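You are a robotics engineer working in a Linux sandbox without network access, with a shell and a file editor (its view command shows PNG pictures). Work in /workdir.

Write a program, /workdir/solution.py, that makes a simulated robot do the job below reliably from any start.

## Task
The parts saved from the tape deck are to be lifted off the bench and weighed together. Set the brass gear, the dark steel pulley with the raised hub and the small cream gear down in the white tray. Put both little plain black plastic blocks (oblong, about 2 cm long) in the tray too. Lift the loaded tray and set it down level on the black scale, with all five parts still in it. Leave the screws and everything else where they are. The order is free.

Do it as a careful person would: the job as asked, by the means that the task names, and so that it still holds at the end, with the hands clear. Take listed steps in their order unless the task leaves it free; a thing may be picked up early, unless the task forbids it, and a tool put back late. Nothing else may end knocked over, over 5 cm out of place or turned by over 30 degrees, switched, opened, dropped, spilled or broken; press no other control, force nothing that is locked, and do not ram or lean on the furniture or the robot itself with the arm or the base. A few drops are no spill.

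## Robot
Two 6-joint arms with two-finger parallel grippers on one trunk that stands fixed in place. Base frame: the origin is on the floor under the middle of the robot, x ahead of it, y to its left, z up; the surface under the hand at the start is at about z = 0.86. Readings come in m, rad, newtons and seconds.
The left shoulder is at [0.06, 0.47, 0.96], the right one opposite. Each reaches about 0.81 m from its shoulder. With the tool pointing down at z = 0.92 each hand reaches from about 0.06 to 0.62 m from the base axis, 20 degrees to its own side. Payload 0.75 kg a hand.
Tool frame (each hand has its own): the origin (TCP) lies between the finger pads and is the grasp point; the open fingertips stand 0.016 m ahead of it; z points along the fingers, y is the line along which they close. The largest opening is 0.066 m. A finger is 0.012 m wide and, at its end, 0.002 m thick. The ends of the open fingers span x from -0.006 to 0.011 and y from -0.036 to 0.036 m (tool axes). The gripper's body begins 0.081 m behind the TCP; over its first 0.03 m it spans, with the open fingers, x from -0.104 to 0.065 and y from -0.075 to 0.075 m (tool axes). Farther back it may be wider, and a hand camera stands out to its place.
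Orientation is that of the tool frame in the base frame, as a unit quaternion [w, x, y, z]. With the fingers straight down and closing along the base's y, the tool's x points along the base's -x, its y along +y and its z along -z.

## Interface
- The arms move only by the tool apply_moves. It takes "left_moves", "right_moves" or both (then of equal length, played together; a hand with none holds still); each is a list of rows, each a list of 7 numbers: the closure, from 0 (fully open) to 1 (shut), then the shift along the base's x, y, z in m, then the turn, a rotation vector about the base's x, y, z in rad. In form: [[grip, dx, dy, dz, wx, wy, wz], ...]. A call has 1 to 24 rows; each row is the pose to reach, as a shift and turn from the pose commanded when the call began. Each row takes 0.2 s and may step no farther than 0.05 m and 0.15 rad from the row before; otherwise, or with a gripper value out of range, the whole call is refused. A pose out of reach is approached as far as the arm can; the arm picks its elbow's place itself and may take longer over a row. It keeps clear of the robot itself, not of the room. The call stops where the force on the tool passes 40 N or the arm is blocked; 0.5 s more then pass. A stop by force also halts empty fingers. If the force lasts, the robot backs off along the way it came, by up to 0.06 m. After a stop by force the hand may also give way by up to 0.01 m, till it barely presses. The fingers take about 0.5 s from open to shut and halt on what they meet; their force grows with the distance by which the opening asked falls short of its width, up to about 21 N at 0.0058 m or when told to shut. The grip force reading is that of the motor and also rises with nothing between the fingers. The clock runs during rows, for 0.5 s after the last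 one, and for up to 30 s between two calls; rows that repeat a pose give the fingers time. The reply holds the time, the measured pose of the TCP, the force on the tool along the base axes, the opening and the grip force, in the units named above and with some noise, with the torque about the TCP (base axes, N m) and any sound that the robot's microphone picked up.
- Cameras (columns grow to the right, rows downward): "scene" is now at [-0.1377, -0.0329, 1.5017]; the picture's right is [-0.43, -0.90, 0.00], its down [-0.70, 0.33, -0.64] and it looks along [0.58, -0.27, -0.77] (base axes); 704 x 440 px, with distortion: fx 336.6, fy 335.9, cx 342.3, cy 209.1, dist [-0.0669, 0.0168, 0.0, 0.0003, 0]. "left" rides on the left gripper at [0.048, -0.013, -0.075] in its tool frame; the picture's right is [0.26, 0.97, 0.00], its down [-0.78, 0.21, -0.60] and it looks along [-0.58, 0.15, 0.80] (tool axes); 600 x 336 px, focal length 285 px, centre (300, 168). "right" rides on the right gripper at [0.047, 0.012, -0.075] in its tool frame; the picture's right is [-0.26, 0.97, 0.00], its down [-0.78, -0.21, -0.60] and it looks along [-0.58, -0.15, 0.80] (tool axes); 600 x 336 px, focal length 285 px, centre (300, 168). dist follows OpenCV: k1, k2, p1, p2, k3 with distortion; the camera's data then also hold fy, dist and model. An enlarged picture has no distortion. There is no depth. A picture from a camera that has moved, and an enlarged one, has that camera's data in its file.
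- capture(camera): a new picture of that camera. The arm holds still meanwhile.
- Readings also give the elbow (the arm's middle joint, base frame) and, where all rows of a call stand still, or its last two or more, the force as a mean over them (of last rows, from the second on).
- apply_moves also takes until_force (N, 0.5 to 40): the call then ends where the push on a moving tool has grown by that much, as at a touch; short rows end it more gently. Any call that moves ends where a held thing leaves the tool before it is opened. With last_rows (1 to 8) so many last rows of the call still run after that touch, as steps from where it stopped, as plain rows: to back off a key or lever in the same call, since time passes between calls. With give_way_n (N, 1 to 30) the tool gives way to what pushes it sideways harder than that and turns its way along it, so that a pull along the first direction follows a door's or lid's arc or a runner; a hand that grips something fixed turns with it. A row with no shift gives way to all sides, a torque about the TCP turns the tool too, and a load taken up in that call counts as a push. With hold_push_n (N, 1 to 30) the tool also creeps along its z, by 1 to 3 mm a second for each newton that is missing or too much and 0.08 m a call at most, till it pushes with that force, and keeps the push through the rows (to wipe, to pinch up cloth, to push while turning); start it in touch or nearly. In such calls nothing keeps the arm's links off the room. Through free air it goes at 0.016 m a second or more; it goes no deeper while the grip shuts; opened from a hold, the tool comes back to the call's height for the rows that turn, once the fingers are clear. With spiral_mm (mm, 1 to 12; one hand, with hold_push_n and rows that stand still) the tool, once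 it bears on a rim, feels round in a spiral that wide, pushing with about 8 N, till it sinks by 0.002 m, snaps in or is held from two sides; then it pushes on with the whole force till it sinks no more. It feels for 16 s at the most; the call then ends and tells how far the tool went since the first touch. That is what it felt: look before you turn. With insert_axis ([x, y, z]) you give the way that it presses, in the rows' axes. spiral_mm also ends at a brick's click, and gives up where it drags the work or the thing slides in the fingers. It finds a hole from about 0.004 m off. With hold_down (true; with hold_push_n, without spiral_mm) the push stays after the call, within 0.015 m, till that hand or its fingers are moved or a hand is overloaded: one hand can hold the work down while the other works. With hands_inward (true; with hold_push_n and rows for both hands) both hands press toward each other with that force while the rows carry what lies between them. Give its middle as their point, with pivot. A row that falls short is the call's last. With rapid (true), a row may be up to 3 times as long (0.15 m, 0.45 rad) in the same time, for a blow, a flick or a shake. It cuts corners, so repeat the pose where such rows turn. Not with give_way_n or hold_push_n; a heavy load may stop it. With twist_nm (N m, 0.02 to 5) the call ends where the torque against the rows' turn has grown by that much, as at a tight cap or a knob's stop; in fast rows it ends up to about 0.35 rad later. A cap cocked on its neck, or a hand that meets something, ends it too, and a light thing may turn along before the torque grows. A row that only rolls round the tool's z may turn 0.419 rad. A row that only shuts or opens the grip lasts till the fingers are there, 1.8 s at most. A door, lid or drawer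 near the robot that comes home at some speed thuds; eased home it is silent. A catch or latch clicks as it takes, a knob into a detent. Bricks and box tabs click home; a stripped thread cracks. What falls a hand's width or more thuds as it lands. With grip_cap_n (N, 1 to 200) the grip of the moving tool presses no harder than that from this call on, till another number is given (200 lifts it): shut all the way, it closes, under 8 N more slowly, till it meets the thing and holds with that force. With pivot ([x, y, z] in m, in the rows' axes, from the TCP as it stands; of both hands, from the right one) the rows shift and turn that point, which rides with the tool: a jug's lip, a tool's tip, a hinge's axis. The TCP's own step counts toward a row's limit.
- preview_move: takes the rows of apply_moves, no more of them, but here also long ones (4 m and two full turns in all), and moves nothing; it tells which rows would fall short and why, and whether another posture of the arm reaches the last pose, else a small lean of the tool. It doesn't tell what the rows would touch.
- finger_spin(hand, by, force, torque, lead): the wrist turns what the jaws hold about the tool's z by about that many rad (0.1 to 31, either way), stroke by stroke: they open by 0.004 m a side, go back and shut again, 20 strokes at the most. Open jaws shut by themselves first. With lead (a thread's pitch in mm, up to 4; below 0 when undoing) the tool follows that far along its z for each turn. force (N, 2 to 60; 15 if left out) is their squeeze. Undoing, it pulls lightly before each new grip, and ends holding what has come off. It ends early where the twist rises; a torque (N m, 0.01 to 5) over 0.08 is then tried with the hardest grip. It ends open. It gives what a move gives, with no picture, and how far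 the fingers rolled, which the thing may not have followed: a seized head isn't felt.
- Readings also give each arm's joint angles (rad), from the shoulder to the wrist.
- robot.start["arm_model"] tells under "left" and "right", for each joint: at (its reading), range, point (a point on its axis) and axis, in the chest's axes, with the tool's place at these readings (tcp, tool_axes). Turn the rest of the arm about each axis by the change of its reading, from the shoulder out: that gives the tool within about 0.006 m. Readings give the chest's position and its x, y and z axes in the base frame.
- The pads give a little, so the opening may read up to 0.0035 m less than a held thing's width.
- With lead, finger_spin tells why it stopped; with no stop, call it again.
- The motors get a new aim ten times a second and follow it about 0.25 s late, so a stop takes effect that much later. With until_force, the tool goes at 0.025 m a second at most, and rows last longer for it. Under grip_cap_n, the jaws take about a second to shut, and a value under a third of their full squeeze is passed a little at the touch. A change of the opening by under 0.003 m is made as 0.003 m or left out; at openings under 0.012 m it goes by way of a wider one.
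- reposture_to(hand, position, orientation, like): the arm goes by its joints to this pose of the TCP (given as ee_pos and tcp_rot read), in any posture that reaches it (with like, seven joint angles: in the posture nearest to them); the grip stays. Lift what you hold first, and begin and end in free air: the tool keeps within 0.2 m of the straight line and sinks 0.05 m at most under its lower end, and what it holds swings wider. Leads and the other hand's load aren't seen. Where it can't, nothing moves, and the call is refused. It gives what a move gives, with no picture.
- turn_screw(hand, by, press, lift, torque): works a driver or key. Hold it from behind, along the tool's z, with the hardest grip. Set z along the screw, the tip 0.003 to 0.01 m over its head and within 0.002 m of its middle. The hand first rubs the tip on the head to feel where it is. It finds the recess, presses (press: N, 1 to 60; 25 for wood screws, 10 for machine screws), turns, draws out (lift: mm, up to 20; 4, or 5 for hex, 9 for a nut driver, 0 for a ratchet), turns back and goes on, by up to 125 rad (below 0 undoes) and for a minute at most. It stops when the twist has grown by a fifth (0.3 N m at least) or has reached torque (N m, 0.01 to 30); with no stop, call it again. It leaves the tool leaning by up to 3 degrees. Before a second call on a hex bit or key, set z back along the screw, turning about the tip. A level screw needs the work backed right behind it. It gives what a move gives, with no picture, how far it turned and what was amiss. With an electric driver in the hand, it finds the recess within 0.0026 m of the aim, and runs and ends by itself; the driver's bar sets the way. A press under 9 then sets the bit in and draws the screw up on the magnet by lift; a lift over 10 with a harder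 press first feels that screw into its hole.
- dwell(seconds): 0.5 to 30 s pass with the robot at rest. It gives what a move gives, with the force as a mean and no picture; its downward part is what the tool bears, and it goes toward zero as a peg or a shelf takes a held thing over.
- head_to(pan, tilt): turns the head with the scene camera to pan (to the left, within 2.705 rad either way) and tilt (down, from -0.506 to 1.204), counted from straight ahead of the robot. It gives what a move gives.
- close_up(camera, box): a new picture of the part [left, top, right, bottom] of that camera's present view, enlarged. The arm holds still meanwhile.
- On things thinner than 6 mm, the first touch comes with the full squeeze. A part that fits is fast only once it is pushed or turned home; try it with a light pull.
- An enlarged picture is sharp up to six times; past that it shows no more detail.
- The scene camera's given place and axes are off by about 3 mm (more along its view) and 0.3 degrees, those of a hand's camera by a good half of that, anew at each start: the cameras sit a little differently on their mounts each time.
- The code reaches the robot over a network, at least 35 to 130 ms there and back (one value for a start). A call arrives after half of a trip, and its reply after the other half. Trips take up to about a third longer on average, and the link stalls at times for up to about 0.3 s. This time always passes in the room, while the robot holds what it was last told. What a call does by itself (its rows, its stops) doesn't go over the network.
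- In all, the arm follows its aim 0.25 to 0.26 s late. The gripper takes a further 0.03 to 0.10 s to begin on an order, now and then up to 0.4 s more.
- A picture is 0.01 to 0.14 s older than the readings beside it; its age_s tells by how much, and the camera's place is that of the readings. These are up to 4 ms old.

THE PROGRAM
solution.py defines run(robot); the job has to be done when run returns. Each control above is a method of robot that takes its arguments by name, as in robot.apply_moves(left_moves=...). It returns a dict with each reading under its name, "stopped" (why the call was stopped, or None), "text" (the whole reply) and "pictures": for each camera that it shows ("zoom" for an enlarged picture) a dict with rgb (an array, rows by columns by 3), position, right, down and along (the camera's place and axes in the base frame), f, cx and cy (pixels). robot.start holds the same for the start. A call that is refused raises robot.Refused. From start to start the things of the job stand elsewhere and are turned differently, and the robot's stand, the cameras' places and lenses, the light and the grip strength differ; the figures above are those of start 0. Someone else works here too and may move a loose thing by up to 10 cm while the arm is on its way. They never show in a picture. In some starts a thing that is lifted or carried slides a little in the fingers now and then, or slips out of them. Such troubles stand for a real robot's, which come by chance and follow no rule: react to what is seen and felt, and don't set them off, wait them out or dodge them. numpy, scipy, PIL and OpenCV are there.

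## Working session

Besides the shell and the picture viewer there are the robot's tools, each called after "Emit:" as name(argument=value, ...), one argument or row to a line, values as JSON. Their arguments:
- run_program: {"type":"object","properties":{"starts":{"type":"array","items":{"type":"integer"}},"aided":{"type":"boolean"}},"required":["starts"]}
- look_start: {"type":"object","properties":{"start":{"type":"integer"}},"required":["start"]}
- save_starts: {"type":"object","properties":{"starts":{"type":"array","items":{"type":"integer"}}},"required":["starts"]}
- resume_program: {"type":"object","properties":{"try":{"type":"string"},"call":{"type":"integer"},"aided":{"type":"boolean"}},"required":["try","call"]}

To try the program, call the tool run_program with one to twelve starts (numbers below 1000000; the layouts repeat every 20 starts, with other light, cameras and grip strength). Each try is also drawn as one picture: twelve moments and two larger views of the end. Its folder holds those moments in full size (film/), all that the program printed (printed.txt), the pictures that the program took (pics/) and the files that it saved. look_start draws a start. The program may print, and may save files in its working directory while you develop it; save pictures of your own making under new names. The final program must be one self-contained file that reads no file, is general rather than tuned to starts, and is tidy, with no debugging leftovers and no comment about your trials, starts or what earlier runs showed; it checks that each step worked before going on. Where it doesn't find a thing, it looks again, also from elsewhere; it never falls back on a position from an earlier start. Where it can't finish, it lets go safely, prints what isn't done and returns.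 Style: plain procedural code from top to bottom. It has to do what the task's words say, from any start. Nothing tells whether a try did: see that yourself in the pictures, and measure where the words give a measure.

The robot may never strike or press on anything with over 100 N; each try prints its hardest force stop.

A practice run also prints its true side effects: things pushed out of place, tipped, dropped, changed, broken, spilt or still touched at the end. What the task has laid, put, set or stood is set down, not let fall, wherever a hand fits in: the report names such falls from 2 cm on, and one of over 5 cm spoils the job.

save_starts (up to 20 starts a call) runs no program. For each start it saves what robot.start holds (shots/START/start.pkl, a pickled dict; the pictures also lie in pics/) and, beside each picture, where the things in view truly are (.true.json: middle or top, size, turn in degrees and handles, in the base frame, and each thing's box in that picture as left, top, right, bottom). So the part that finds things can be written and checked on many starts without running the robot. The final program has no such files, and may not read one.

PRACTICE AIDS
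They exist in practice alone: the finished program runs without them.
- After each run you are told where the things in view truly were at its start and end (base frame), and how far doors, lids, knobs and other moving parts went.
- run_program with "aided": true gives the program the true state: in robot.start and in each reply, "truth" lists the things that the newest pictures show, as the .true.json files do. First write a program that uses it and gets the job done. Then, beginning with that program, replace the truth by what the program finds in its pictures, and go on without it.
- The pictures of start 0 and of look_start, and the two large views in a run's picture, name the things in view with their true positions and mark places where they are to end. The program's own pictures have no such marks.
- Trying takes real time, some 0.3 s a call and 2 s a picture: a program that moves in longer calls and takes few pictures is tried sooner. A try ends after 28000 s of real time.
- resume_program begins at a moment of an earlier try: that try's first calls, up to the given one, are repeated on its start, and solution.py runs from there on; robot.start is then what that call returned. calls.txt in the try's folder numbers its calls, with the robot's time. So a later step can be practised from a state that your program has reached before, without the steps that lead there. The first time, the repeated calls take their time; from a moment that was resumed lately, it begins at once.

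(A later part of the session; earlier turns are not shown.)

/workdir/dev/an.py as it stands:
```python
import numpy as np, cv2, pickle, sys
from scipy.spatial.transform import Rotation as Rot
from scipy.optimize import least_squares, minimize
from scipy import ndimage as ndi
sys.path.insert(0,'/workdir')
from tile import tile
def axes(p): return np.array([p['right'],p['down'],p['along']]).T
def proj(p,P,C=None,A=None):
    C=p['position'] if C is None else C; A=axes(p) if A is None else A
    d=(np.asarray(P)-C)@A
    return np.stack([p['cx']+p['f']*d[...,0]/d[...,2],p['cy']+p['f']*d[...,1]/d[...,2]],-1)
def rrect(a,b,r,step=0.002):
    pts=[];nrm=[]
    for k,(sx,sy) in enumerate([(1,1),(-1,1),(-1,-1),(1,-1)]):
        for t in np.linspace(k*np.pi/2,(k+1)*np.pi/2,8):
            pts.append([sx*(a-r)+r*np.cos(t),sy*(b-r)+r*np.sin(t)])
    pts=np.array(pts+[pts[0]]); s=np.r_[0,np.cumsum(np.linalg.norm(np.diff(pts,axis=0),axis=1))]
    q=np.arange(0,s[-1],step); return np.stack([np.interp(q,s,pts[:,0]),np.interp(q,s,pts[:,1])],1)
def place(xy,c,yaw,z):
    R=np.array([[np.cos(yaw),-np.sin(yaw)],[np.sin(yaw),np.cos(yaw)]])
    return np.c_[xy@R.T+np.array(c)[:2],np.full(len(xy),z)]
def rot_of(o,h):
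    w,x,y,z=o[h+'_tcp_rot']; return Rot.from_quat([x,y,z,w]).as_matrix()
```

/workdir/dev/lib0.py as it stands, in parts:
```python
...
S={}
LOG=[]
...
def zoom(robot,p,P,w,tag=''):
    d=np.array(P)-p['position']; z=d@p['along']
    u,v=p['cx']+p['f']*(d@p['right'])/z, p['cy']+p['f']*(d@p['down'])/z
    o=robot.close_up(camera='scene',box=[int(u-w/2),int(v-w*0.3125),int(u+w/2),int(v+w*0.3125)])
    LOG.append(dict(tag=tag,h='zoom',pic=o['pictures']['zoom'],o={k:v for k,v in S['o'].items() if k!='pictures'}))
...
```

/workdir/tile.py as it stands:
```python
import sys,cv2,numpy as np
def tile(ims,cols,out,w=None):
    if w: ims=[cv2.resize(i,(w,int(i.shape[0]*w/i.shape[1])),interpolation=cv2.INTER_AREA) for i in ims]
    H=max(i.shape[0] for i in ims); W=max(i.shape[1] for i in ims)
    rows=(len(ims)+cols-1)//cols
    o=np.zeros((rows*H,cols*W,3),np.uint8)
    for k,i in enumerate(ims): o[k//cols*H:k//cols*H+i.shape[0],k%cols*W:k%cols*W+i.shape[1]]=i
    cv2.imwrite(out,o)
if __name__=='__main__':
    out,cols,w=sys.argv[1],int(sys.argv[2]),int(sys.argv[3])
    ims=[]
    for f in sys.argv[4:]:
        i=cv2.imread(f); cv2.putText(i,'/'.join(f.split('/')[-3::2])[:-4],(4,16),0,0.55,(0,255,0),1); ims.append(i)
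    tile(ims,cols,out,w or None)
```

```bash
cd /workdir; cat > dev/e3.py <<'E'
def run(robot):
    S['o']=s=robot.start
    def rows(d,n): return [[0]+list(np.array(d)*(i+1)/n)+[0,0,0] for i in range(n)]
    l=np.array([0.26,0.48,1.09])-s['left_ee_pos']; r=np.array([0.26,-0.50,1.09])-s['right_ee_pos']
    S['o']=robot.apply_moves(left_moves=rows(l,12),right_moves=rows(r,12))
    robot.head_to(pan=-0.12,tilt=0.88)
    o=robot.capture(camera='scene'); p=o['pictures']['scene']
    LOG.append(dict(tag='wide',h='scene',pic=p))
    TT={}
    def add(o):
        for t in o['truth']:
            if 'centre' in t: TT[(t['name'],tuple(np.round(t['centre'],2)))]=t
    add(o); add(s)
    for box in ([130,95,364,241],[310,95,544,241],[130,180,364,326],[310,180,544,326]):
        o=robot.close_up(camera='scene',box=box); add(o)
        LOG.append(dict(tag='tile',h='zoom',pic=o['pictures']['zoom']))
    for k,t in list(TT.items()):
        if t['name']=='catch block': zoom(robot,p,t['centre'],117,'block')
    pickle.dump(dict(log=LOG,model=robot.start['arm_model'],truth=list(TT.values())),open('log.pkl','wb'))
E
cat dev/lib0.py dev/e3.py > solution.py
cat > /tmp/c.py <<'E'
import sys; sys.path.insert(0,'/workdir/dev')
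from an import *
np.set_printoptions(suppress=True,linewidth=200)
ims=[]
for h in ('left','right'):
    acc=[]
    for i in range(20):
        s=pickle.load(open(f'/workdir/shots/{i}/start.pkl','rb')); p=s['pictures'][h]
        R=rot_of(s,h); t=np.array(s[h+'_ee_pos'])
        if i<4: print(h,np.round(R.T@(p['position']-t),4),np.round(R.T@p['along'],3),p['f'],p['cx'],p.get('dist'))
        if i<10:
            P=np.array([[x,y,0.016] for y in (-.033,.033) for x in (-.006,.006)])@R.T+t
            uv=proj(p,P)
            row=[]
            for k in (0,2):
                c=np.int32(uv[k:k+2].mean(0)) if i==0 else acc[k//2]
                if i==0: acc.append(c)
                im=cv2.resize(p['rgb'][c[1]-25:c[1]+25,c[0]-20:c[0]+20,::-1],None,fx=3,fy=3,interpolation=cv2.INTER_CUBIC)
                im=(255*(im/255.)**0.6).astype(np.uint8)
                for q in uv[k:k+2]: cv2.circle(im,tuple(np.int32((q-c+[20,25])*3)),2,(0,255,0),-1)
                row.append(im)
            ims.append(np.vstack(row))
tile(ims,10,'/tmp/t.png')
E
python3 /tmp/c.py
```

```text
left [ 0.0484 -0.0113 -0.0752] [-0.578  0.153  0.801] 284.8 300.0 None
left [ 0.048  -0.0112 -0.0759] [-0.576  0.152  0.803] 284.8 300.0 None
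left [ 0.0476 -0.0115 -0.0757] [-0.578  0.154  0.801] 284.8 300.0 None
left [ 0.0478 -0.0115 -0.0759] [-0.578  0.152  0.802] 284.8 300.0 None
right [ 0.0466  0.0128 -0.0749] [-0.579 -0.153  0.801] 284.8 300.0 None
right [ 0.0461  0.0134 -0.075 ] [-0.575 -0.153  0.803] 284.8 300.0 None
right [ 0.0465  0.013  -0.0753] [-0.578 -0.153  0.802] 284.8 300.0 None
right [ 0.0463  0.013  -0.0753] [-0.575 -0.154  0.803] 284.8 300.0 None
```

View /tmp/t.png

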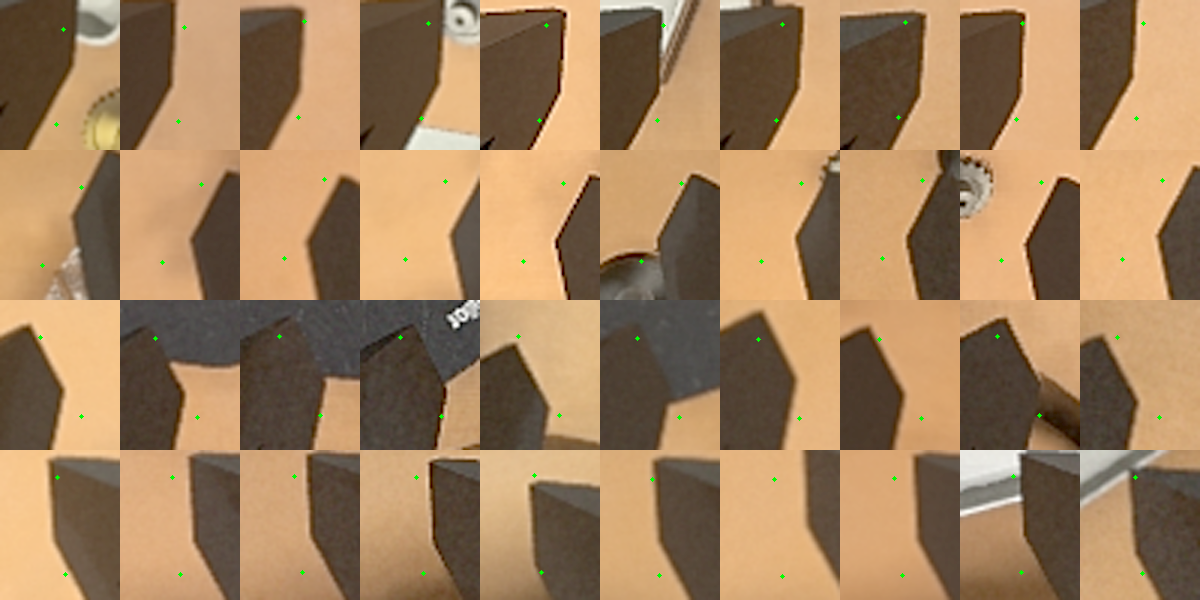

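Emit:
run_program(
  starts=[100,101,104,105,106,108,109,113,115,116],
  aided=true,
)

```text
start 100: the program ran to its end; ended at 5 s after 9 calls; force stops 0; side effects: none; picture: runs/005_start100/film.png
truly, at the start (base frame, m): brass gear middle [0.381, 0.067, 0.866], turned -95.0 degrees; drip tray top [0.272, -0.016, 0.863], turned 80.0 degrees; drive pulley middle [0.297, 0.238, 0.867], turned -94.0 degrees; nylon pinion middle [0.445, 0.074, 0.866], turned -12.0 degrees; catch block middle [0.633, -0.152, 0.864], turned 29.0 degrees; drip tray middle [0.272, -0.016, 0.868], turned 80.0 degrees; catch block middle [0.482, -0.095, 0.864], turned -100.0 degrees; parts scale middle [0.324, -0.436, 0.869], turned 176.0 degrees; parts scale tare button middle [0.274, -0.347, 0.879], slid to -0.0 (shut 0.0, open 0.002); wire basket middle [0.38, 0.3, 0.894], turned -90.0 degrees; 4.5 x 6 mm washer screw middle [0.547, -0.167, 0.866], turned -127.0 degrees; universal joint middle [0.556, -0.191, 0.867], turned 86.0 degrees; 5 x 6 mm washer screw middle [0.553, -0.158, 0.865], turned -167.0 degrees; joint yoke middle [0.569, -0.197, 0.867], turned to 2.2 degrees (shut -40.0, open 40.0); stripped tape transport middle [0.515, 0.0, 0.868], turned -87.0 degrees; thin panel nut middle [0.568, -0.164, 0.861], turned -46.0 degrees
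truly, at the end (base frame, m): brass gear middle [0.381, 0.067, 0.866], turned -95.0 degrees; drip tray top [0.272, -0.016, 0.863], turned 80.0 degrees; drive pulley middle [0.297, 0.238, 0.867], turned -94.0 degrees; nylon pinion middle [0.445, 0.074, 0.866], turned -12.0 degrees; catch block middle [0.633, -0.152, 0.864], turned 29.0 degrees; drip tray middle [0.272, -0.016, 0.868], turned 80.0 degrees; catch block middle [0.482, -0.095, 0.864], turned -100.0 degrees; parts scale middle [0.324, -0.436, 0.869], turned 176.0 degrees; parts scale tare button middle [0.274, -0.347, 0.879], slid to -0.0 (shut 0.0, open 0.002); jug of deionised water middle [0.34, 0.72, 0.994], turned 0.0 degrees; bath start key middle [0.498, 0.465, 0.901], slid to -0.0 (shut 0.0, open 0.002); wire basket middle [0.38, 0.3, 0.894], turned -90.0 degrees; bath timer middle [0.492, 0.56, 0.895], turned to 0.0 degrees (shut -45.0, open 45.0); bath lid middle [0.568, 0.51, 0.992], turned to -0.0 degrees (shut 0.0, open 100.0); felt oil applicator middle [0.28, -0.76, 0.886], turned -90.0 degrees; input selector middle [0.525, -0.62, 0.891], turned to -55.0 degrees (shut -55.0, open 55.0)
truly, parts that move: parts scale tare button slides from 0 (shut) to 2 (open) mm: -0 at the start, -0 to -0 on the way, -0 at the end; joint yoke turns from -40 (shut) to 40 (open) degrees: 2.2 at the start, 2.2 to 2.2 on the way, 2.2 at the end; bath start key slides from 0 (shut) to 2 (open) mm: -0 at the start, -0 to -0 on the way, -0 at the end; bath timer turns from -45 (shut) to 45 (open) degrees: 0 at the start, 0 to 0 on the way, 0 at the end; bath lid turns from 0 (shut) to 100 (open) degrees: -0 at the start, -0 to -0 on the way, -0 at the end; input selector turns from -55 (shut) to 55 (open) degrees: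 -55 at the start, -55 to -55 on the way, -55 at the end

start 101: the program ran to its end; ended at 4 s after 9 calls; force stops 0; side effects: none; picture: runs/005_start101/film.png
truly, at the start (base frame, m): brass gear middle [0.31, 0.111, 0.866], turned -105.0 degrees; drip tray top [0.315, -0.078, 0.863], turned 64.0 degrees; drive pulley middle [0.331, 0.198, 0.867], turned -48.0 degrees; nylon pinion middle [0.414, 0.158, 0.866], turned -29.0 degrees; catch block middle [0.605, -0.127, 0.864], turned 126.0 degrees; drip tray middle [0.315, -0.078, 0.868], turned 64.0 degrees; catch block middle [0.423, 0.073, 0.864], turned 33.0 degrees; parts scale middle [0.302, -0.329, 0.869], turned 159.0 degrees; parts scale tare button middle [0.282, -0.229, 0.879], slid to -0.0 (shut 0.0, open 0.002); stripped tape transport middle [0.515, 0.05, 0.868], turned -87.0 degrees; wire basket middle [0.38, 0.35, 0.894], turned -90.0 degrees; channel bracket middle [0.559, -0.031, 0.864], turned -81.0 degrees; 4.5 x 6 mm washer screw middle [0.547, -0.117, 0.866], turned -127.0 degrees; 5 x 6 mm washer screw middle [0.553, -0.108, 0.865], turned -167.0 degrees; universal joint middle [0.556, -0.141, 0.867], turned 86.0 degrees; joint yoke middle [0.569, -0.147, 0.867], turned to 2.2 degrees (shut -40.0, open 40.0)
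truly, at the end (base frame, m): brass gear middle [0.31, 0.111, 0.866], turned -105.0 degrees; drip tray top [0.315, -0.078, 0.863], turned 64.0 degrees; drive pulley middle [0.331, 0.198, 0.867], turned -48.0 degrees; nylon pinion middle [0.414, 0.158, 0.866], turned -29.0 degrees; drip tray middle [0.315, -0.078, 0.868], turned 64.0 degrees; catch block middle [0.423, 0.073, 0.864], turned 33.0 degrees; parts scale middle [0.302, -0.329, 0.869], turned 159.0 degrees; wire basket middle [0.38, 0.35, 0.894], turned -90.0 degrees; felt oil applicator middle [0.28, -0.71, 0.886], turned -90.0 degrees; bath start key middle [0.498, 0.515, 0.901], slid to -0.0 (shut 0.0, open 0.002); jug of deionised water middle [0.34, 0.77, 0.994], turned 0.0 degrees; bath timer middle [0.492, 0.61, 0.895], turned to 0.0 degrees (shut -45.0, open 45.0); bath lid middle [0.568, 0.56, 0.992], turned to -0.0 degrees (shut 0.0, open 100.0); input selector middle [0.525, -0.57, 0.891], turned to -55.0 degrees (shut -55.0, open 55.0); flat screwdriver middle [0.475, -0.68, 0.875], turned -87.0 degrees; parts scale tare button middle [0.282, -0.229, 0.879], slid to -0.0 (shut 0.0, open 0.002)
truly, parts that move: parts scale tare button slides from 0 (shut) to 2 (open) mm: -0 at the start, -0 to -0 on the way, -0 at the end; joint yoke turns from -40 (shut) to 40 (open) degrees: 2.2 at the start, 2.2 to 2.2 on the way, 2.2 at the end; bath start key slides from 0 (shut) to 2 (open) mm: -0 at the start, -0 to -0 on the way, -0 at the end; bath lid turns from 0 (shut) to 100 (open) degrees: -0 at the start, -0 to -0 on the way, -0 at the end; input selector turns from -55 (shut) to 55 (open) degrees: -55 at the start, -55 to -55 on the way, -55 at the end; bath timer turns from -45 (shut) to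 45 (open) degrees: 0 at the start, 0 to 0 on the way, 0 at the end

start 104: the program ran to its end; ended at 5 s after 9 calls; force stops 0; side effects: none; picture: runs/005_start104/film.png
truly, at the start (base frame, m): brass gear middle [0.358, 0.17, 0.866], turned 148.0 degrees; drip tray top [0.265, -0.084, 0.863], turned -80.0 degrees; drive pulley middle [0.274, 0.163, 0.867], turned -151.0 degrees; nylon pinion middle [0.4, 0.229, 0.866], turned 155.0 degrees; catch block middle [0.476, -0.083, 0.864], turned 91.0 degrees; drip tray middle [0.265, -0.084, 0.868], turned -80.0 degrees; catch block middle [0.399, -0.125, 0.864], turned 47.0 degrees; parts scale middle [0.306, -0.395, 0.869], turned 65.0 degrees; stripped tape transport middle [0.515, 0.05, 0.868], turned -87.0 degrees; wire basket middle [0.38, 0.35, 0.894], turned -90.0 degrees; 4.5 x 6 mm washer screw middle [0.547, -0.117, 0.866], turned -127.0 degrees; 5 x 6 mm washer screw middle [0.553, -0.108, 0.865], turned -167.0 degrees; universal joint middle [0.556, -0.141, 0.867], turned 86.0 degrees; channel bracket middle [0.559, -0.031, 0.864], turned -81.0 degrees; parts scale tare button middle [0.407, -0.382, 0.879], slid to -0.0 (shut 0.0, open 0.002); joint yoke middle [0.569, -0.147, 0.867], turned to 2.2 degrees (shut -40.0, open 40.0)
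truly, at the end (base frame, m): brass gear middle [0.358, 0.17, 0.866], turned 148.0 degrees; drip tray top [0.265, -0.084, 0.863], turned -80.0 degrees; drive pulley middle [0.274, 0.163, 0.867], turned -151.0 degrees; nylon pinion middle [0.4, 0.229, 0.866], turned 155.0 degrees; catch block middle [0.476, -0.083, 0.864], turned 91.0 degrees; drip tray middle [0.265, -0.084, 0.868], turned -80.0 degrees; catch block middle [0.399, -0.125, 0.864], turned 47.0 degrees; parts scale middle [0.306, -0.395, 0.869], turned 65.0 degrees; parts scale tare button middle [0.407, -0.382, 0.879], slid to -0.0 (shut 0.0, open 0.002); wire basket middle [0.38, 0.35, 0.894], turned -90.0 degrees; felt oil applicator middle [0.28, -0.71, 0.886], turned -90.0 degrees; bath start key middle [0.498, 0.515, 0.901], slid to -0.0 (shut 0.0, open 0.002); jug of deionised water middle [0.34, 0.77, 0.994], turned 0.0 degrees; bath timer middle [0.492, 0.61, 0.895], turned to 0.0 degrees (shut -45.0, open 45.0); bath lid middle [0.568, 0.56, 0.992], turned to -0.0 degrees (shut 0.0, open 100.0); input selector middle [0.525, -0.57, 0.891], turned to -55.0 degrees (shut -55.0, open 55.0)
truly, parts that move: parts scale tare button slides from 0 (shut) to 2 (open) mm: -0 at the start, -0 to -0 on the way, -0 at the end; joint yoke turns from -40 (shut) to 40 (open) degrees: 2.2 at the start, 2.2 to 2.2 on the way, 2.2 at the end; bath start key slides from 0 (shut) to 2 (open) mm: -0 at the start, -0 to -0 on the way, -0 at the end; bath lid turns from 0 (shut) to 100 (open) degrees: -0 at the start, -0 to -0 on the way, -0 at the end; input selector turns from -55 (shut) to 55 (open) degrees: -55 at the start, -55 to -55 on the way, -55 at the end; bath timer turns from -45 (shut) to 45 (open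) degrees: 0 at the start, 0 to 0 on the way, 0 at the end

start 105: the program ran to its end; ended at 5 s after 9 calls; force stops 0; side effects: none; picture: runs/005_start105/film.png
truly, at the start (base frame, m): brass gear middle [0.378, 0.143, 0.866], turned 30.0 degrees; drip tray top [0.281, -0.037, 0.863], turned -10.0 degrees; drive pulley middle [0.373, 0.208, 0.867], turned 149.0 degrees; nylon pinion middle [0.44, 0.137, 0.866], turned 139.0 degrees; catch block middle [0.639, -0.166, 0.864], turned -63.0 degrees; drip tray middle [0.281, -0.037, 0.868], turned -10.0 degrees; catch block middle [0.405, -0.008, 0.864], turned 151.0 degrees; parts scale middle [0.332, -0.32, 0.869], turned 2.0 degrees; wire basket middle [0.38, 0.35, 0.894], turned -90.0 degrees; stripped tape transport middle [0.515, 0.05, 0.868], turned -87.0 degrees; sponge middle [0.51, 0.33, 0.876]; channel bracket middle [0.559, -0.031, 0.864], turned -81.0 degrees; 4.5 x 6 mm washer screw middle [0.547, -0.117, 0.866], turned -127.0 degrees; 5 x 6 mm washer screw middle [0.553, -0.108, 0.865], turned -167.0 degrees; universal joint middle [0.556, -0.141, 0.867], turned 86.0 degrees; parts scale tare button middle [0.39, -0.404, 0.879], slid to -0.0 (shut 0.0, open 0.002)
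truly, at the end (base frame, m): brass gear middle [0.378, 0.143, 0.866], turned 30.0 degrees; drip tray top [0.281, -0.037, 0.863], turned -10.0 degrees; drive pulley middle [0.373, 0.208, 0.867], turned 149.0 degrees; nylon pinion middle [0.44, 0.137, 0.866], turned 139.0 degrees; catch block middle [0.639, -0.166, 0.864], turned -63.0 degrees; drip tray middle [0.281, -0.037, 0.868], turned -10.0 degrees; catch block middle [0.405, -0.008, 0.864], turned 151.0 degrees; parts scale middle [0.332, -0.32, 0.869], turned 2.0 degrees; parts scale tare button middle [0.39, -0.404, 0.879], slid to -0.0 (shut 0.0, open 0.002); wire basket middle [0.38, 0.35, 0.894], turned -90.0 degrees; felt oil applicator middle [0.28, -0.71, 0.886], turned -90.0 degrees; bath start key middle [0.498, 0.515, 0.901], slid to -0.0 (shut 0.0, open 0.002); jug of deionised water middle [0.34, 0.77, 0.994], turned 0.0 degrees; bath timer middle [0.492, 0.61, 0.895], turned to 0.0 degrees (shut -45.0, open 45.0); bath lid middle [0.568, 0.56, 0.992], turned to -0.0 degrees (shut 0.0, open 100.0); input selector middle [0.525, -0.57, 0.891], turned to -55.0 degrees (shut -55.0, open 55.0)
truly, parts that move: parts scale tare button slides from 0 (shut) to 2 (open) mm: -0 at the start, -0 to -0 on the way, -0 at the end; bath start key slides from 0 (shut) to 2 (open) mm: -0 at the start, -0 to -0 on the way, -0 at the end; bath timer turns from -45 (shut) to 45 (open) degrees: 0 at the start, 0 to 0 on the way, 0 at the end; bath lid turns from 0 (shut) to 100 (open) degrees: -0 at the start, -0 to -0 on the way, -0 at the end; input selector turns from -55 (shut) to 55 (open) degrees: -55 at the start, -55 to -55 on the way, -55 at the end

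start 106: the program ran to its end; ended at 5 s after 9 calls; force stops 0; side effects: none; picture: runs/005_start106/film.png
truly, at the start (base frame, m): brass gear middle [0.396, 0.167, 0.866], turned 137.0 degrees; drip tray top [0.264, -0.047, 0.863], turned -180.0 degrees; drive pulley middle [0.266, 0.251, 0.867], turned -122.0 degrees; nylon pinion middle [0.338, 0.234, 0.866], turned 106.0 degrees; catch block middle [0.608, -0.111, 0.864], turned 17.0 degrees; drip tray middle [0.264, -0.047, 0.868], turned -180.0 degrees; catch block middle [0.419, -0.149, 0.864], turned -54.0 degrees; parts scale middle [0.273, -0.405, 0.869], turned -177.0 degrees; parts scale tare button middle [0.213, -0.322, 0.879], slid to -0.0 (shut 0.0, open 0.002); push rivet middle [0.524, -0.144, 0.863], turned -37.0 degrees; 3 x 10 mm flange screw middle [0.535, -0.173, 0.863], turned 41.0 degrees; 3 x 8 mm flange screw middle [0.524, -0.132, 0.863], turned 158.0 degrees; thin panel nut middle [0.539, -0.148, 0.861], turned -72.0 degrees; 3.5 x 8 mm mushroom head screw middle [0.549, -0.153, 0.863], turned -58.0 degrees; wire basket middle [0.38, 0.35, 0.894], turned -90.0 degrees; universal joint middle [0.556, -0.141, 0.867], turned 86.0 degrees
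truly, at the end (base frame, m): brass gear middle [0.396, 0.167, 0.866], turned 137.0 degrees; drip tray top [0.264, -0.047, 0.863], turned -180.0 degrees; drive pulley middle [0.266, 0.251, 0.867], turned -122.0 degrees; nylon pinion middle [0.338, 0.234, 0.866], turned 106.0 degrees; catch block middle [0.608, -0.111, 0.864], turned 17.0 degrees; drip tray middle [0.264, -0.047, 0.868], turned -180.0 degrees; catch block middle [0.419, -0.149, 0.864], turned -54.0 degrees; parts scale middle [0.273, -0.405, 0.869], turned -177.0 degrees; wire basket middle [0.38, 0.35, 0.894], turned -90.0 degrees; parts scale tare button middle [0.213, -0.322, 0.879], slid to -0.0 (shut 0.0, open 0.002); felt oil applicator middle [0.28, -0.71, 0.886], turned -90.0 degrees; bath start key middle [0.498, 0.515, 0.901], slid to -0.0 (shut 0.0, open 0.002); bath timer middle [0.492, 0.61, 0.895], turned to 0.0 degrees (shut -45.0, open 45.0); bath lid middle [0.568, 0.56, 0.992], turned to -0.0 degrees (shut 0.0, open 100.0); input selector middle [0.525, -0.57, 0.891], turned to -55.0 degrees (shut -55.0, open 55.0); flat screwdriver middle [0.475, -0.68, 0.875], turned -87.0 degrees
truly, parts that move: parts scale tare button slides from 0 (shut) to 2 (open) mm: -0 at the start, -0 to -0 on the way, -0 at the end; bath start key slides from 0 (shut) to 2 (open) mm: -0 at the start, -0 to -0 on the way, -0 at the end; bath lid turns from 0 (shut) to 100 (open) degrees: -0 at the start, -0 to -0 on the way, -0 at the end; input selector turns from -55 (shut) to 55 (open) degrees: -55 at the start, -55 to -55 on the way, -55 at the end; volume knob turns from -135 (shut) to 135 (open) degrees: -135 at the start, -135 to -135 on the way, -135 at the end; bath timer turns from -45 (shut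) to 45 (open) degrees: 0 at the start, 0 to 0 on the way, 0 at the end

start 108: the program ran to its end; ended at 5 s after 9 calls; force stops 0; side effects: none; picture: runs/005_start108/film.png
truly, at the start (base frame, m): brass gear middle [0.308, 0.187, 0.866], turned -22.0 degrees; drip tray top [0.346, -0.161, 0.863], turned -172.0 degrees; drive pulley middle [0.364, 0.035, 0.867], turned 130.0 degrees; nylon pinion middle [0.387, 0.142, 0.866], turned -65.0 degrees; catch block middle [0.608, -0.157, 0.864], turned -36.0 degrees; drip tray middle [0.346, -0.161, 0.868], turned -172.0 degrees; catch block middle [0.309, -0.034, 0.864], turned 127.0 degrees; parts scale middle [0.306, -0.425, 0.869], turned 69.0 degrees; parts scale tare button middle [0.406, -0.405, 0.879], slid to -0.0 (shut 0.0, open 0.002); push rivet middle [0.524, -0.194, 0.863], turned -37.0 degrees; 3 x 8 mm flange screw middle [0.524, -0.182, 0.863], turned 158.0 degrees; 3 x 10 mm flange screw middle [0.535, -0.223, 0.863], turned 41.0 degrees; thin panel nut middle [0.539, -0.198, 0.861], turned -72.0 degrees; 3.5 x 8 mm mushroom head screw middle [0.549, -0.203, 0.863], turned -58.0 degrees; universal joint middle [0.556, -0.191, 0.867], turned 86.0 degrees; 4.5 x 6 mm washer screw middle [0.547, -0.167, 0.866], turned -127.0 degrees
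truly, at the end (base frame, m): brass gear middle [0.308, 0.187, 0.866], turned -22.0 degrees; drip tray top [0.346, -0.161, 0.863], turned -172.0 degrees; drive pulley middle [0.364, 0.035, 0.867], turned 130.0 degrees; nylon pinion middle [0.387, 0.142, 0.866], turned -65.0 degrees; catch block middle [0.608, -0.157, 0.864], turned -36.0 degrees; drip tray middle [0.346, -0.161, 0.868], turned -172.0 degrees; catch block middle [0.309, -0.034, 0.864], turned 127.0 degrees; parts scale middle [0.306, -0.425, 0.869], turned 69.0 degrees; parts scale tare button middle [0.406, -0.405, 0.879], slid to -0.0 (shut 0.0, open 0.002); jug of deionised water middle [0.34, 0.72, 0.994], turned 0.0 degrees; bath start key middle [0.498, 0.465, 0.901], slid to -0.0 (shut 0.0, open 0.002); bath timer middle [0.492, 0.56, 0.895], turned to 0.0 degrees (shut -45.0, open 45.0); wire basket middle [0.38, 0.3, 0.894], turned -90.0 degrees; bath lid middle [0.568, 0.51, 0.992], turned to -0.0 degrees (shut 0.0, open 100.0); felt oil applicator middle [0.28, -0.76, 0.886], turned -90.0 degrees; input selector middle [0.525, -0.62, 0.891], turned to -55.0 degrees (shut -55.0, open 55.0)
truly, parts that move: parts scale tare button slides from 0 (shut) to 2 (open) mm: -0 at the start, -0 to -0 on the way, -0 at the end; bath lid turns from 0 (shut) to 100 (open) degrees: -0 at the start, -0 to -0 on the way, -0 at the end; input selector turns from -55 (shut) to 55 (open) degrees: -55 at the start, -55 to -55 on the way, -55 at the end; bath start key slides from 0 (shut) to 2 (open) mm: -0 at the start, -0 to -0 on the way, -0 at the end; bath timer turns from -45 (shut) to 45 (open) degrees: 0 at the start, 0 to 0 on the way, 0 at the end

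start 109: the program ran to its end; ended at 5 s after 9 calls; force stops 0; side effects: none; picture: runs/005_start109/film.png
truly, at the start (base frame, m): brass gear middle [0.381, 0.116, 0.866], turned -43.0 degrees; drip tray top [0.286, -0.104, 0.863], turned -66.0 degrees; drive pulley middle [0.233, 0.078, 0.867], turned -66.0 degrees; nylon pinion middle [0.495, 0.077, 0.866], turned 151.0 degrees; catch block middle [0.434, -0.104, 0.864], turned 108.0 degrees; drip tray middle [0.286, -0.104, 0.868], turned -66.0 degrees; catch block middle [0.471, -0.196, 0.864], turned -117.0 degrees; parts scale middle [0.317, -0.47, 0.869], turned -77.0 degrees; stripped tape transport middle [0.515, 0.0, 0.868], turned -87.0 degrees; wire basket middle [0.38, 0.3, 0.894], turned -90.0 degrees; channel bracket middle [0.559, -0.081, 0.864], turned -81.0 degrees; sponge middle [0.51, 0.28, 0.876]; universal joint middle [0.556, -0.191, 0.867], turned 86.0 degrees; clutch disc middle [0.631, -0.065, 0.863], turned -88.0 degrees; joint yoke middle [0.569, -0.197, 0.867], turned to 2.2 degrees (shut -40.0, open 40.0); parts scale tare button middle [0.245, -0.543, 0.879], slid to -0.0 (shut 0.0, open 0.002)
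truly, at the end (base frame, m): brass gear middle [0.381, 0.116, 0.866], turned -43.0 degrees; drip tray top [0.286, -0.104, 0.863], turned -66.0 degrees; drive pulley middle [0.233, 0.078, 0.867], turned -66.0 degrees; nylon pinion middle [0.495, 0.077, 0.866], turned 151.0 degrees; catch block middle [0.434, -0.104, 0.864], turned 108.0 degrees; drip tray middle [0.286, -0.104, 0.868], turned -66.0 degrees; catch block middle [0.471, -0.196, 0.864], turned -117.0 degrees; parts scale middle [0.317, -0.47, 0.869], turned -77.0 degrees; parts scale tare button middle [0.245, -0.543, 0.879], slid to -0.0 (shut 0.0, open 0.002); jug of deionised water middle [0.34, 0.72, 0.994], turned 0.0 degrees; bath start key middle [0.498, 0.465, 0.901], slid to -0.0 (shut 0.0, open 0.002); wire basket middle [0.38, 0.3, 0.894], turned -90.0 degrees; bath timer middle [0.492, 0.56, 0.895], turned to 0.0 degrees (shut -45.0, open 45.0); bath lid middle [0.568, 0.51, 0.992], turned to -0.0 degrees (shut 0.0, open 100.0); felt oil applicator middle [0.28, -0.76, 0.886], turned -90.0 degrees; input selector middle [0.525, -0.62, 0.891], turned to -55.0 degrees (shut -55.0, open 55.0)
truly, parts that move: joint yoke turns from -40 (shut) to 40 (open) degrees: 2.2 at the start, 2.2 to 2.2 on the way, 2.2 at the end; parts scale tare button slides from 0 (shut) to 2 (open) mm: -0 at the start, -0 to -0 on the way, -0 at the end; bath start key slides from 0 (shut) to 2 (open) mm: -0 at the start, -0 to -0 on the way, -0 at the end; bath lid turns from 0 (shut) to 100 (open) degrees: -0 at the start, -0 to -0 on the way, -0 at the end; input selector turns from -55 (shut) to 55 (open) degrees: -55 at the start, -55 to -55 on the way, -55 at the end; bath timer turns from -45 (shut) to 45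 (open) degrees: 0 at the start, 0 to 0 on the way, 0 at the end

start 113: the program ran to its end; ended at 5 s after 9 calls; force stops 0; side effects: none; picture: runs/005_start113/film.png
truly, at the start (base frame, m): brass gear middle [0.419, 0.265, 0.866], turned 52.0 degrees; drip tray top [0.358, -0.044, 0.863], turned -109.0 degrees; drive pulley middle [0.298, 0.239, 0.867], turned -6.0 degrees; nylon pinion middle [0.559, 0.174, 0.866], turned 156.0 degrees; catch block middle [0.527, 0.008, 0.864], turned -92.0 degrees; drip tray middle [0.358, -0.044, 0.868], turned -109.0 degrees; catch block middle [0.445, 0.088, 0.864], turned -173.0 degrees; parts scale middle [0.354, -0.339, 0.869], turned -69.0 degrees; stripped tape transport middle [0.565, 0.1, 0.868], turned -87.0 degrees; wire basket middle [0.43, 0.4, 0.894], turned -90.0 degrees; channel bracket middle [0.609, 0.019, 0.864], turned -81.0 degrees; sponge middle [0.56, 0.38, 0.876]; parts scale tare button middle [0.294, -0.422, 0.879], slid to -0.0 (shut 0.0, open 0.002); 5 x 6 mm washer screw middle [0.603, -0.058, 0.865], turned -167.0 degrees; 4.5 x 6 mm washer screw middle [0.597, -0.067, 0.866], turned -127.0 degrees; universal joint middle [0.606, -0.091, 0.867], turned 86.0 degrees
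truly, at the end (base frame, m): brass gear middle [0.419, 0.265, 0.866], turned 52.0 degrees; drip tray top [0.358, -0.044, 0.863], turned -109.0 degrees; drive pulley middle [0.298, 0.239, 0.867], turned -6.0 degrees; nylon pinion middle [0.559, 0.174, 0.866], turned 156.0 degrees; catch block middle [0.527, 0.008, 0.864], turned -92.0 degrees; drip tray middle [0.358, -0.044, 0.868], turned -109.0 degrees; catch block middle [0.445, 0.088, 0.864], turned -173.0 degrees; parts scale middle [0.354, -0.339, 0.869], turned -69.0 degrees; parts scale tare button middle [0.294, -0.422, 0.879], slid to -0.0 (shut 0.0, open 0.002); felt oil applicator middle [0.33, -0.66, 0.886], turned -90.0 degrees; wire basket middle [0.43, 0.4, 0.894], turned -90.0 degrees; tin of oiled felt middle [0.43, -0.705, 0.866], turned -90.0 degrees; bath start key middle [0.548, 0.565, 0.901], slid to -0.0 (shut 0.0, open 0.002); flat screwdriver middle [0.525, -0.63, 0.875], turned -87.0 degrees; input selector middle [0.575, -0.52, 0.891], turned to -55.0 degrees (shut -55.0, open 55.0); sponge middle [0.56, 0.38, 0.876]
truly, parts that move: parts scale tare button slides from 0 (shut) to 2 (open) mm: -0 at the start, -0 to -0 on the way, -0 at the end; bath start key slides from 0 (shut) to 2 (open) mm: -0 at the start, -0 to -0 on the way, -0 at the end; input selector turns from -55 (shut) to 55 (open) degrees: -55 at the start, -55 to -55 on the way, -55 at the end

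start 115: the program ran to its end; ended at 5 s after 9 calls; force stops 0; side effects: none; picture: runs/005_start115/film.png
truly, at the start (base frame, m): brass gear middle [0.238, 0.184, 0.866], turned 171.0 degrees; drip tray top [0.299, -0.138, 0.863], turned 109.0 degrees; drive pulley middle [0.328, 0.217, 0.867], turned 151.0 degrees; nylon pinion middle [0.266, 0.105, 0.866], turned 79.0 degrees; catch block middle [0.605, -0.132, 0.864], turned -160.0 degrees; drip tray middle [0.299, -0.138, 0.868], turned 109.0 degrees; catch block middle [0.408, -0.016, 0.864], turned 52.0 degrees; parts scale middle [0.32, -0.363, 0.869], turned 1.0 degrees; 3 x 10 mm flange screw middle [0.535, -0.173, 0.863], turned 41.0 degrees; push rivet middle [0.524, -0.144, 0.863], turned -37.0 degrees; 3 x 8 mm tapping screw middle [0.544, -0.18, 0.862], turned -37.0 degrees; thin panel nut middle [0.539, -0.148, 0.861], turned -72.0 degrees; 3.5 x 8 mm mushroom head screw middle [0.549, -0.153, 0.863], turned -58.0 degrees; universal joint middle [0.556, -0.141, 0.867], turned 86.0 degrees; parts scale tare button middle [0.376, -0.448, 0.879], slid to -0.0 (shut 0.0, open 0.002); joint yoke middle [0.569, -0.147, 0.867], turned to 2.2 degrees (shut -40.0, open 40.0)
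truly, at the end (base frame, m): brass gear middle [0.238, 0.184, 0.866], turned 171.0 degrees; drip tray top [0.299, -0.138, 0.863], turned 109.0 degrees; drive pulley middle [0.328, 0.217, 0.867], turned 151.0 degrees; nylon pinion middle [0.266, 0.105, 0.866], turned 79.0 degrees; drip tray middle [0.299, -0.138, 0.868], turned 109.0 degrees; catch block middle [0.408, -0.016, 0.864], turned 52.0 degrees; parts scale middle [0.32, -0.363, 0.869], turned 1.0 degrees; parts scale tare button middle [0.376, -0.448, 0.879], slid to -0.0 (shut 0.0, open 0.002); wire basket middle [0.38, 0.35, 0.894], turned -90.0 degrees; felt oil applicator middle [0.28, -0.71, 0.886], turned -90.0 degrees; bath start key middle [0.498, 0.515, 0.901], slid to -0.0 (shut 0.0, open 0.002); jug of deionised water middle [0.34, 0.77, 0.994], turned 0.0 degrees; bath timer middle [0.492, 0.61, 0.895], turned to 0.0 degrees (shut -45.0, open 45.0); bath lid middle [0.568, 0.56, 0.992], turned to -0.0 degrees (shut 0.0, open 100.0); input selector middle [0.525, -0.57, 0.891], turned to -55.0 degrees (shut -55.0, open 55.0); flat screwdriver middle [0.475, -0.68, 0.875], turned -87.0 degrees
truly, parts that move: parts scale tare button slides from 0 (shut) to 2 (open) mm: -0 at the start, -0 to -0 on the way, -0 at the end; joint yoke turns from -40 (shut) to 40 (open) degrees: 2.2 at the start, 2.2 to 2.2 on the way, 2.2 at the end; bath start key slides from 0 (shut) to 2 (open) mm: -0 at the start, -0 to -0 on the way, -0 at the end; bath timer turns from -45 (shut) to 45 (open) degrees: 0 at the start, 0 to 0 on the way, 0 at the end; bath lid turns from 0 (shut) to 100 (open) degrees: -0 at the start, -0 to -0 on the way, -0 at the end; input selector turns from -55 (shut) to 55 (open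) degrees: -55 at the start, -55 to -55 on the way, -55 at the end

start 116: the program ran to its end; ended at 5 s after 9 calls; force stops 0; side effects: none; picture: runs/005_start116/film.png
truly, at the start (base frame, m): brass gear middle [0.395, 0.042, 0.866], turned -113.0 degrees; drip tray top [0.396, -0.088, 0.863], turned -172.0 degrees; drive pulley middle [0.318, 0.235, 0.867], turned 135.0 degrees; nylon pinion middle [0.539, 0.233, 0.866], turned -156.0 degrees; catch block middle [0.537, -0.106, 0.864], turned 175.0 degrees; drip tray middle [0.396, -0.088, 0.868], turned -172.0 degrees; catch block middle [0.422, 0.139, 0.864], turned 176.0 degrees; parts scale middle [0.346, -0.323, 0.869], turned -108.0 degrees; parts scale tare button middle [0.247, -0.349, 0.879], slid to -0.0 (shut 0.0, open 0.002); stripped tape transport middle [0.565, 0.1, 0.868], turned -87.0 degrees; wire basket middle [0.43, 0.4, 0.894], turned -90.0 degrees; thin panel nut middle [0.589, -0.098, 0.861], turned -72.0 degrees; 3.5 x 8 mm mushroom head screw middle [0.599, -0.103, 0.863], turned -58.0 degrees; universal joint middle [0.606, -0.091, 0.867], turned 86.0 degrees; 4.5 x 6 mm washer screw middle [0.597, -0.067, 0.866], turned -127.0 degrees; screw dish middle [0.585, -0.32, 0.881], turned -90.0 degrees
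truly, at the end (base frame, m): brass gear middle [0.395, 0.042, 0.866], turned -113.0 degrees; drip tray top [0.396, -0.088, 0.863], turned -172.0 degrees; drive pulley middle [0.318, 0.235, 0.867], turned 135.0 degrees; nylon pinion middle [0.539, 0.233, 0.866], turned -156.0 degrees; drip tray middle [0.396, -0.088, 0.868], turned -172.0 degrees; catch block middle [0.422, 0.139, 0.864], turned 176.0 degrees; parts scale middle [0.346, -0.323, 0.869], turned -108.0 degrees; parts scale tare button middle [0.247, -0.349, 0.879], slid to -0.0 (shut 0.0, open 0.002); felt oil applicator middle [0.33, -0.66, 0.886], turned -90.0 degrees; wire basket middle [0.43, 0.4, 0.894], turned -90.0 degrees; tin of oiled felt middle [0.43, -0.705, 0.866], turned -90.0 degrees; bath start key middle [0.548, 0.565, 0.901], slid to -0.0 (shut 0.0, open 0.002); flat screwdriver middle [0.525, -0.63, 0.875], turned -87.0 degrees; input selector middle [0.575, -0.52, 0.891], turned to -55.0 degrees (shut -55.0, open 55.0); jug of deionised water middle [0.39, 0.82, 0.994], turned 0.0 degrees; volume knob middle [0.575, -0.585, 0.891], turned to -135.0 degrees (shut -135.0, open 135.0)
truly, parts that move: parts scale tare button slides from 0 (shut) to 2 (open) mm: -0 at the start, -0 to -0 on the way, -0 at the end; bath start key slides from 0 (shut) to 2 (open) mm: -0 at the start, -0 to -0 on the way, -0 at the end; input selector turns from -55 (shut) to 55 (open) degrees: -55 at the start, -55 to -55 on the way, -55 at the end; volume knob turns from -135 (shut) to 135 (open) degrees: -135 at the start, -135 to -135 on the way, -135 at the end
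```

```bash
cd /workdir; cat >> dev/an.py <<'E'
def topview(pics,x0,x1,y0,y1,res,z=0.863):
    xs=x1-(np.arange(int(round((x1-x0)/res)))+.5)*res; ys=y1-(np.arange(int(round((y1-y0)/res)))+.5)*res
    P=np.stack(np.broadcast_arrays(xs[:,None],ys[None],z),-1)
    out=np.zeros(P.shape,np.float32); best=np.zeros(P.shape[:2])
    for p in pics:
        uv=proj(p,P).astype(np.float32); H,W=p['rgb'].shape[:2]
        m=np.minimum(np.minimum(uv[...,0],W-1-uv[...,0]),np.minimum(uv[...,1],H-1-uv[...,1]))
        im=cv2.remap(p['rgb'],uv[...,0],uv[...,1],cv2.INTER_LINEAR)
        k=m>best; out[k]=im[k]; best[k]=m[k]
    return out
E
cat > /tmp/d.py <<'E'
import sys,glob; sys.path.insert(0,'/workdir/dev')
from an import *
np.set_printoptions(suppress=True,linewidth=200)
ims=[]
for r in sorted(glob.glob('/workdir/runs/005_*')):
    D=pickle.load(open(r+'/log.pkl','rb'))
    tl=[e['pic'] for e in D['log'] if e['tag']=='tile']
    m=topview(tl,0.14,0.74,-0.68,0.48,0.0017)
    ims.append(m[...,::-1].astype(np.uint8))
tile([ims[k] for k in (0,2,4,6,7,9)],2,'/tmp/t.png')
E
python3 /tmp/d.py
```

```text
(no output)
```

View /tmp/t.png

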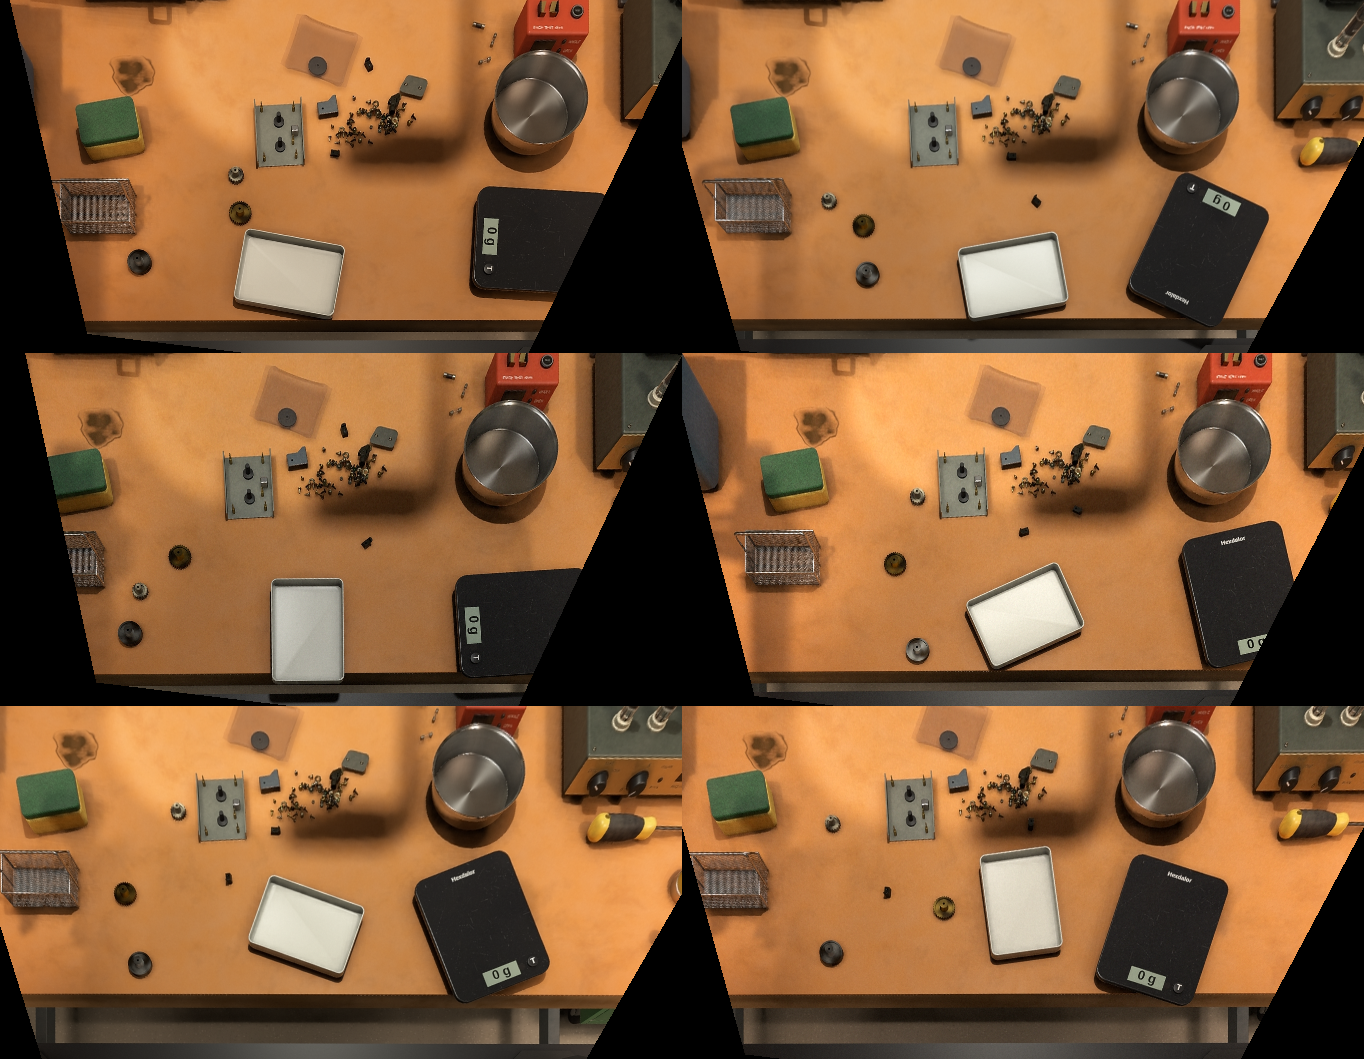

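```bash
cd /workdir; cat > /tmp/d.py <<'E'
import sys,glob; sys.path.insert(0,'/workdir/dev')
from an import *
np.set_printoptions(suppress=True,linewidth=200)
rows=[]
for r in sorted(glob.glob('/workdir/runs/005_*')):
    D=pickle.load(open(r+'/log.pkl','rb'))
    row=[]
    bl=[t for t in D['truth'] if t['name']=='catch block']
    zs=[e['pic'] for e in D['log'] if e['tag']=='block']
    for t,z in sorted(zip(bl,zs),key=lambda a:a[0]['size'][0])[:2]:
        c=np.int32(proj(z,t['centre'])); row.append(cv2.resize(z['rgb'][c[1]-35:c[1]+35,c[0]-35:c[0]+35],(130,130),interpolation=cv2.INTER_CUBIC))
    tl=[e['pic'] for e in D['log'] if e['tag']=='tile']
    for n in ('brass gear','drive pulley','nylon pinion'):
        c=[t for t in D['truth'] if t['name']==n][0]['centre']
        row.append(topview(tl,c[0]-.0325,c[0]+.0325,c[1]-.0325,c[1]+.0325,0.0005).astype(np.uint8))
    f=[]
    for im in row:
        a=cv2.GaussianBlur(im.astype(np.float32),(0,0),1.2)
        v=(a[...,0]-a[...,1])/(a[...,0]+a[...,1]+30)
        f.append(np.repeat(np.clip(v*900+30,0,255).astype(np.uint8)[...,None],3,2))
    row=[(255*(i/255.)**0.7).astype(np.uint8) for i in row]
    rows.append(np.hstack(row+f)[...,::-1])
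cv2.imwrite('/tmp/t.png',np.vstack(rows))
E
python3 /tmp/d.py
```

```text
(no output)
```

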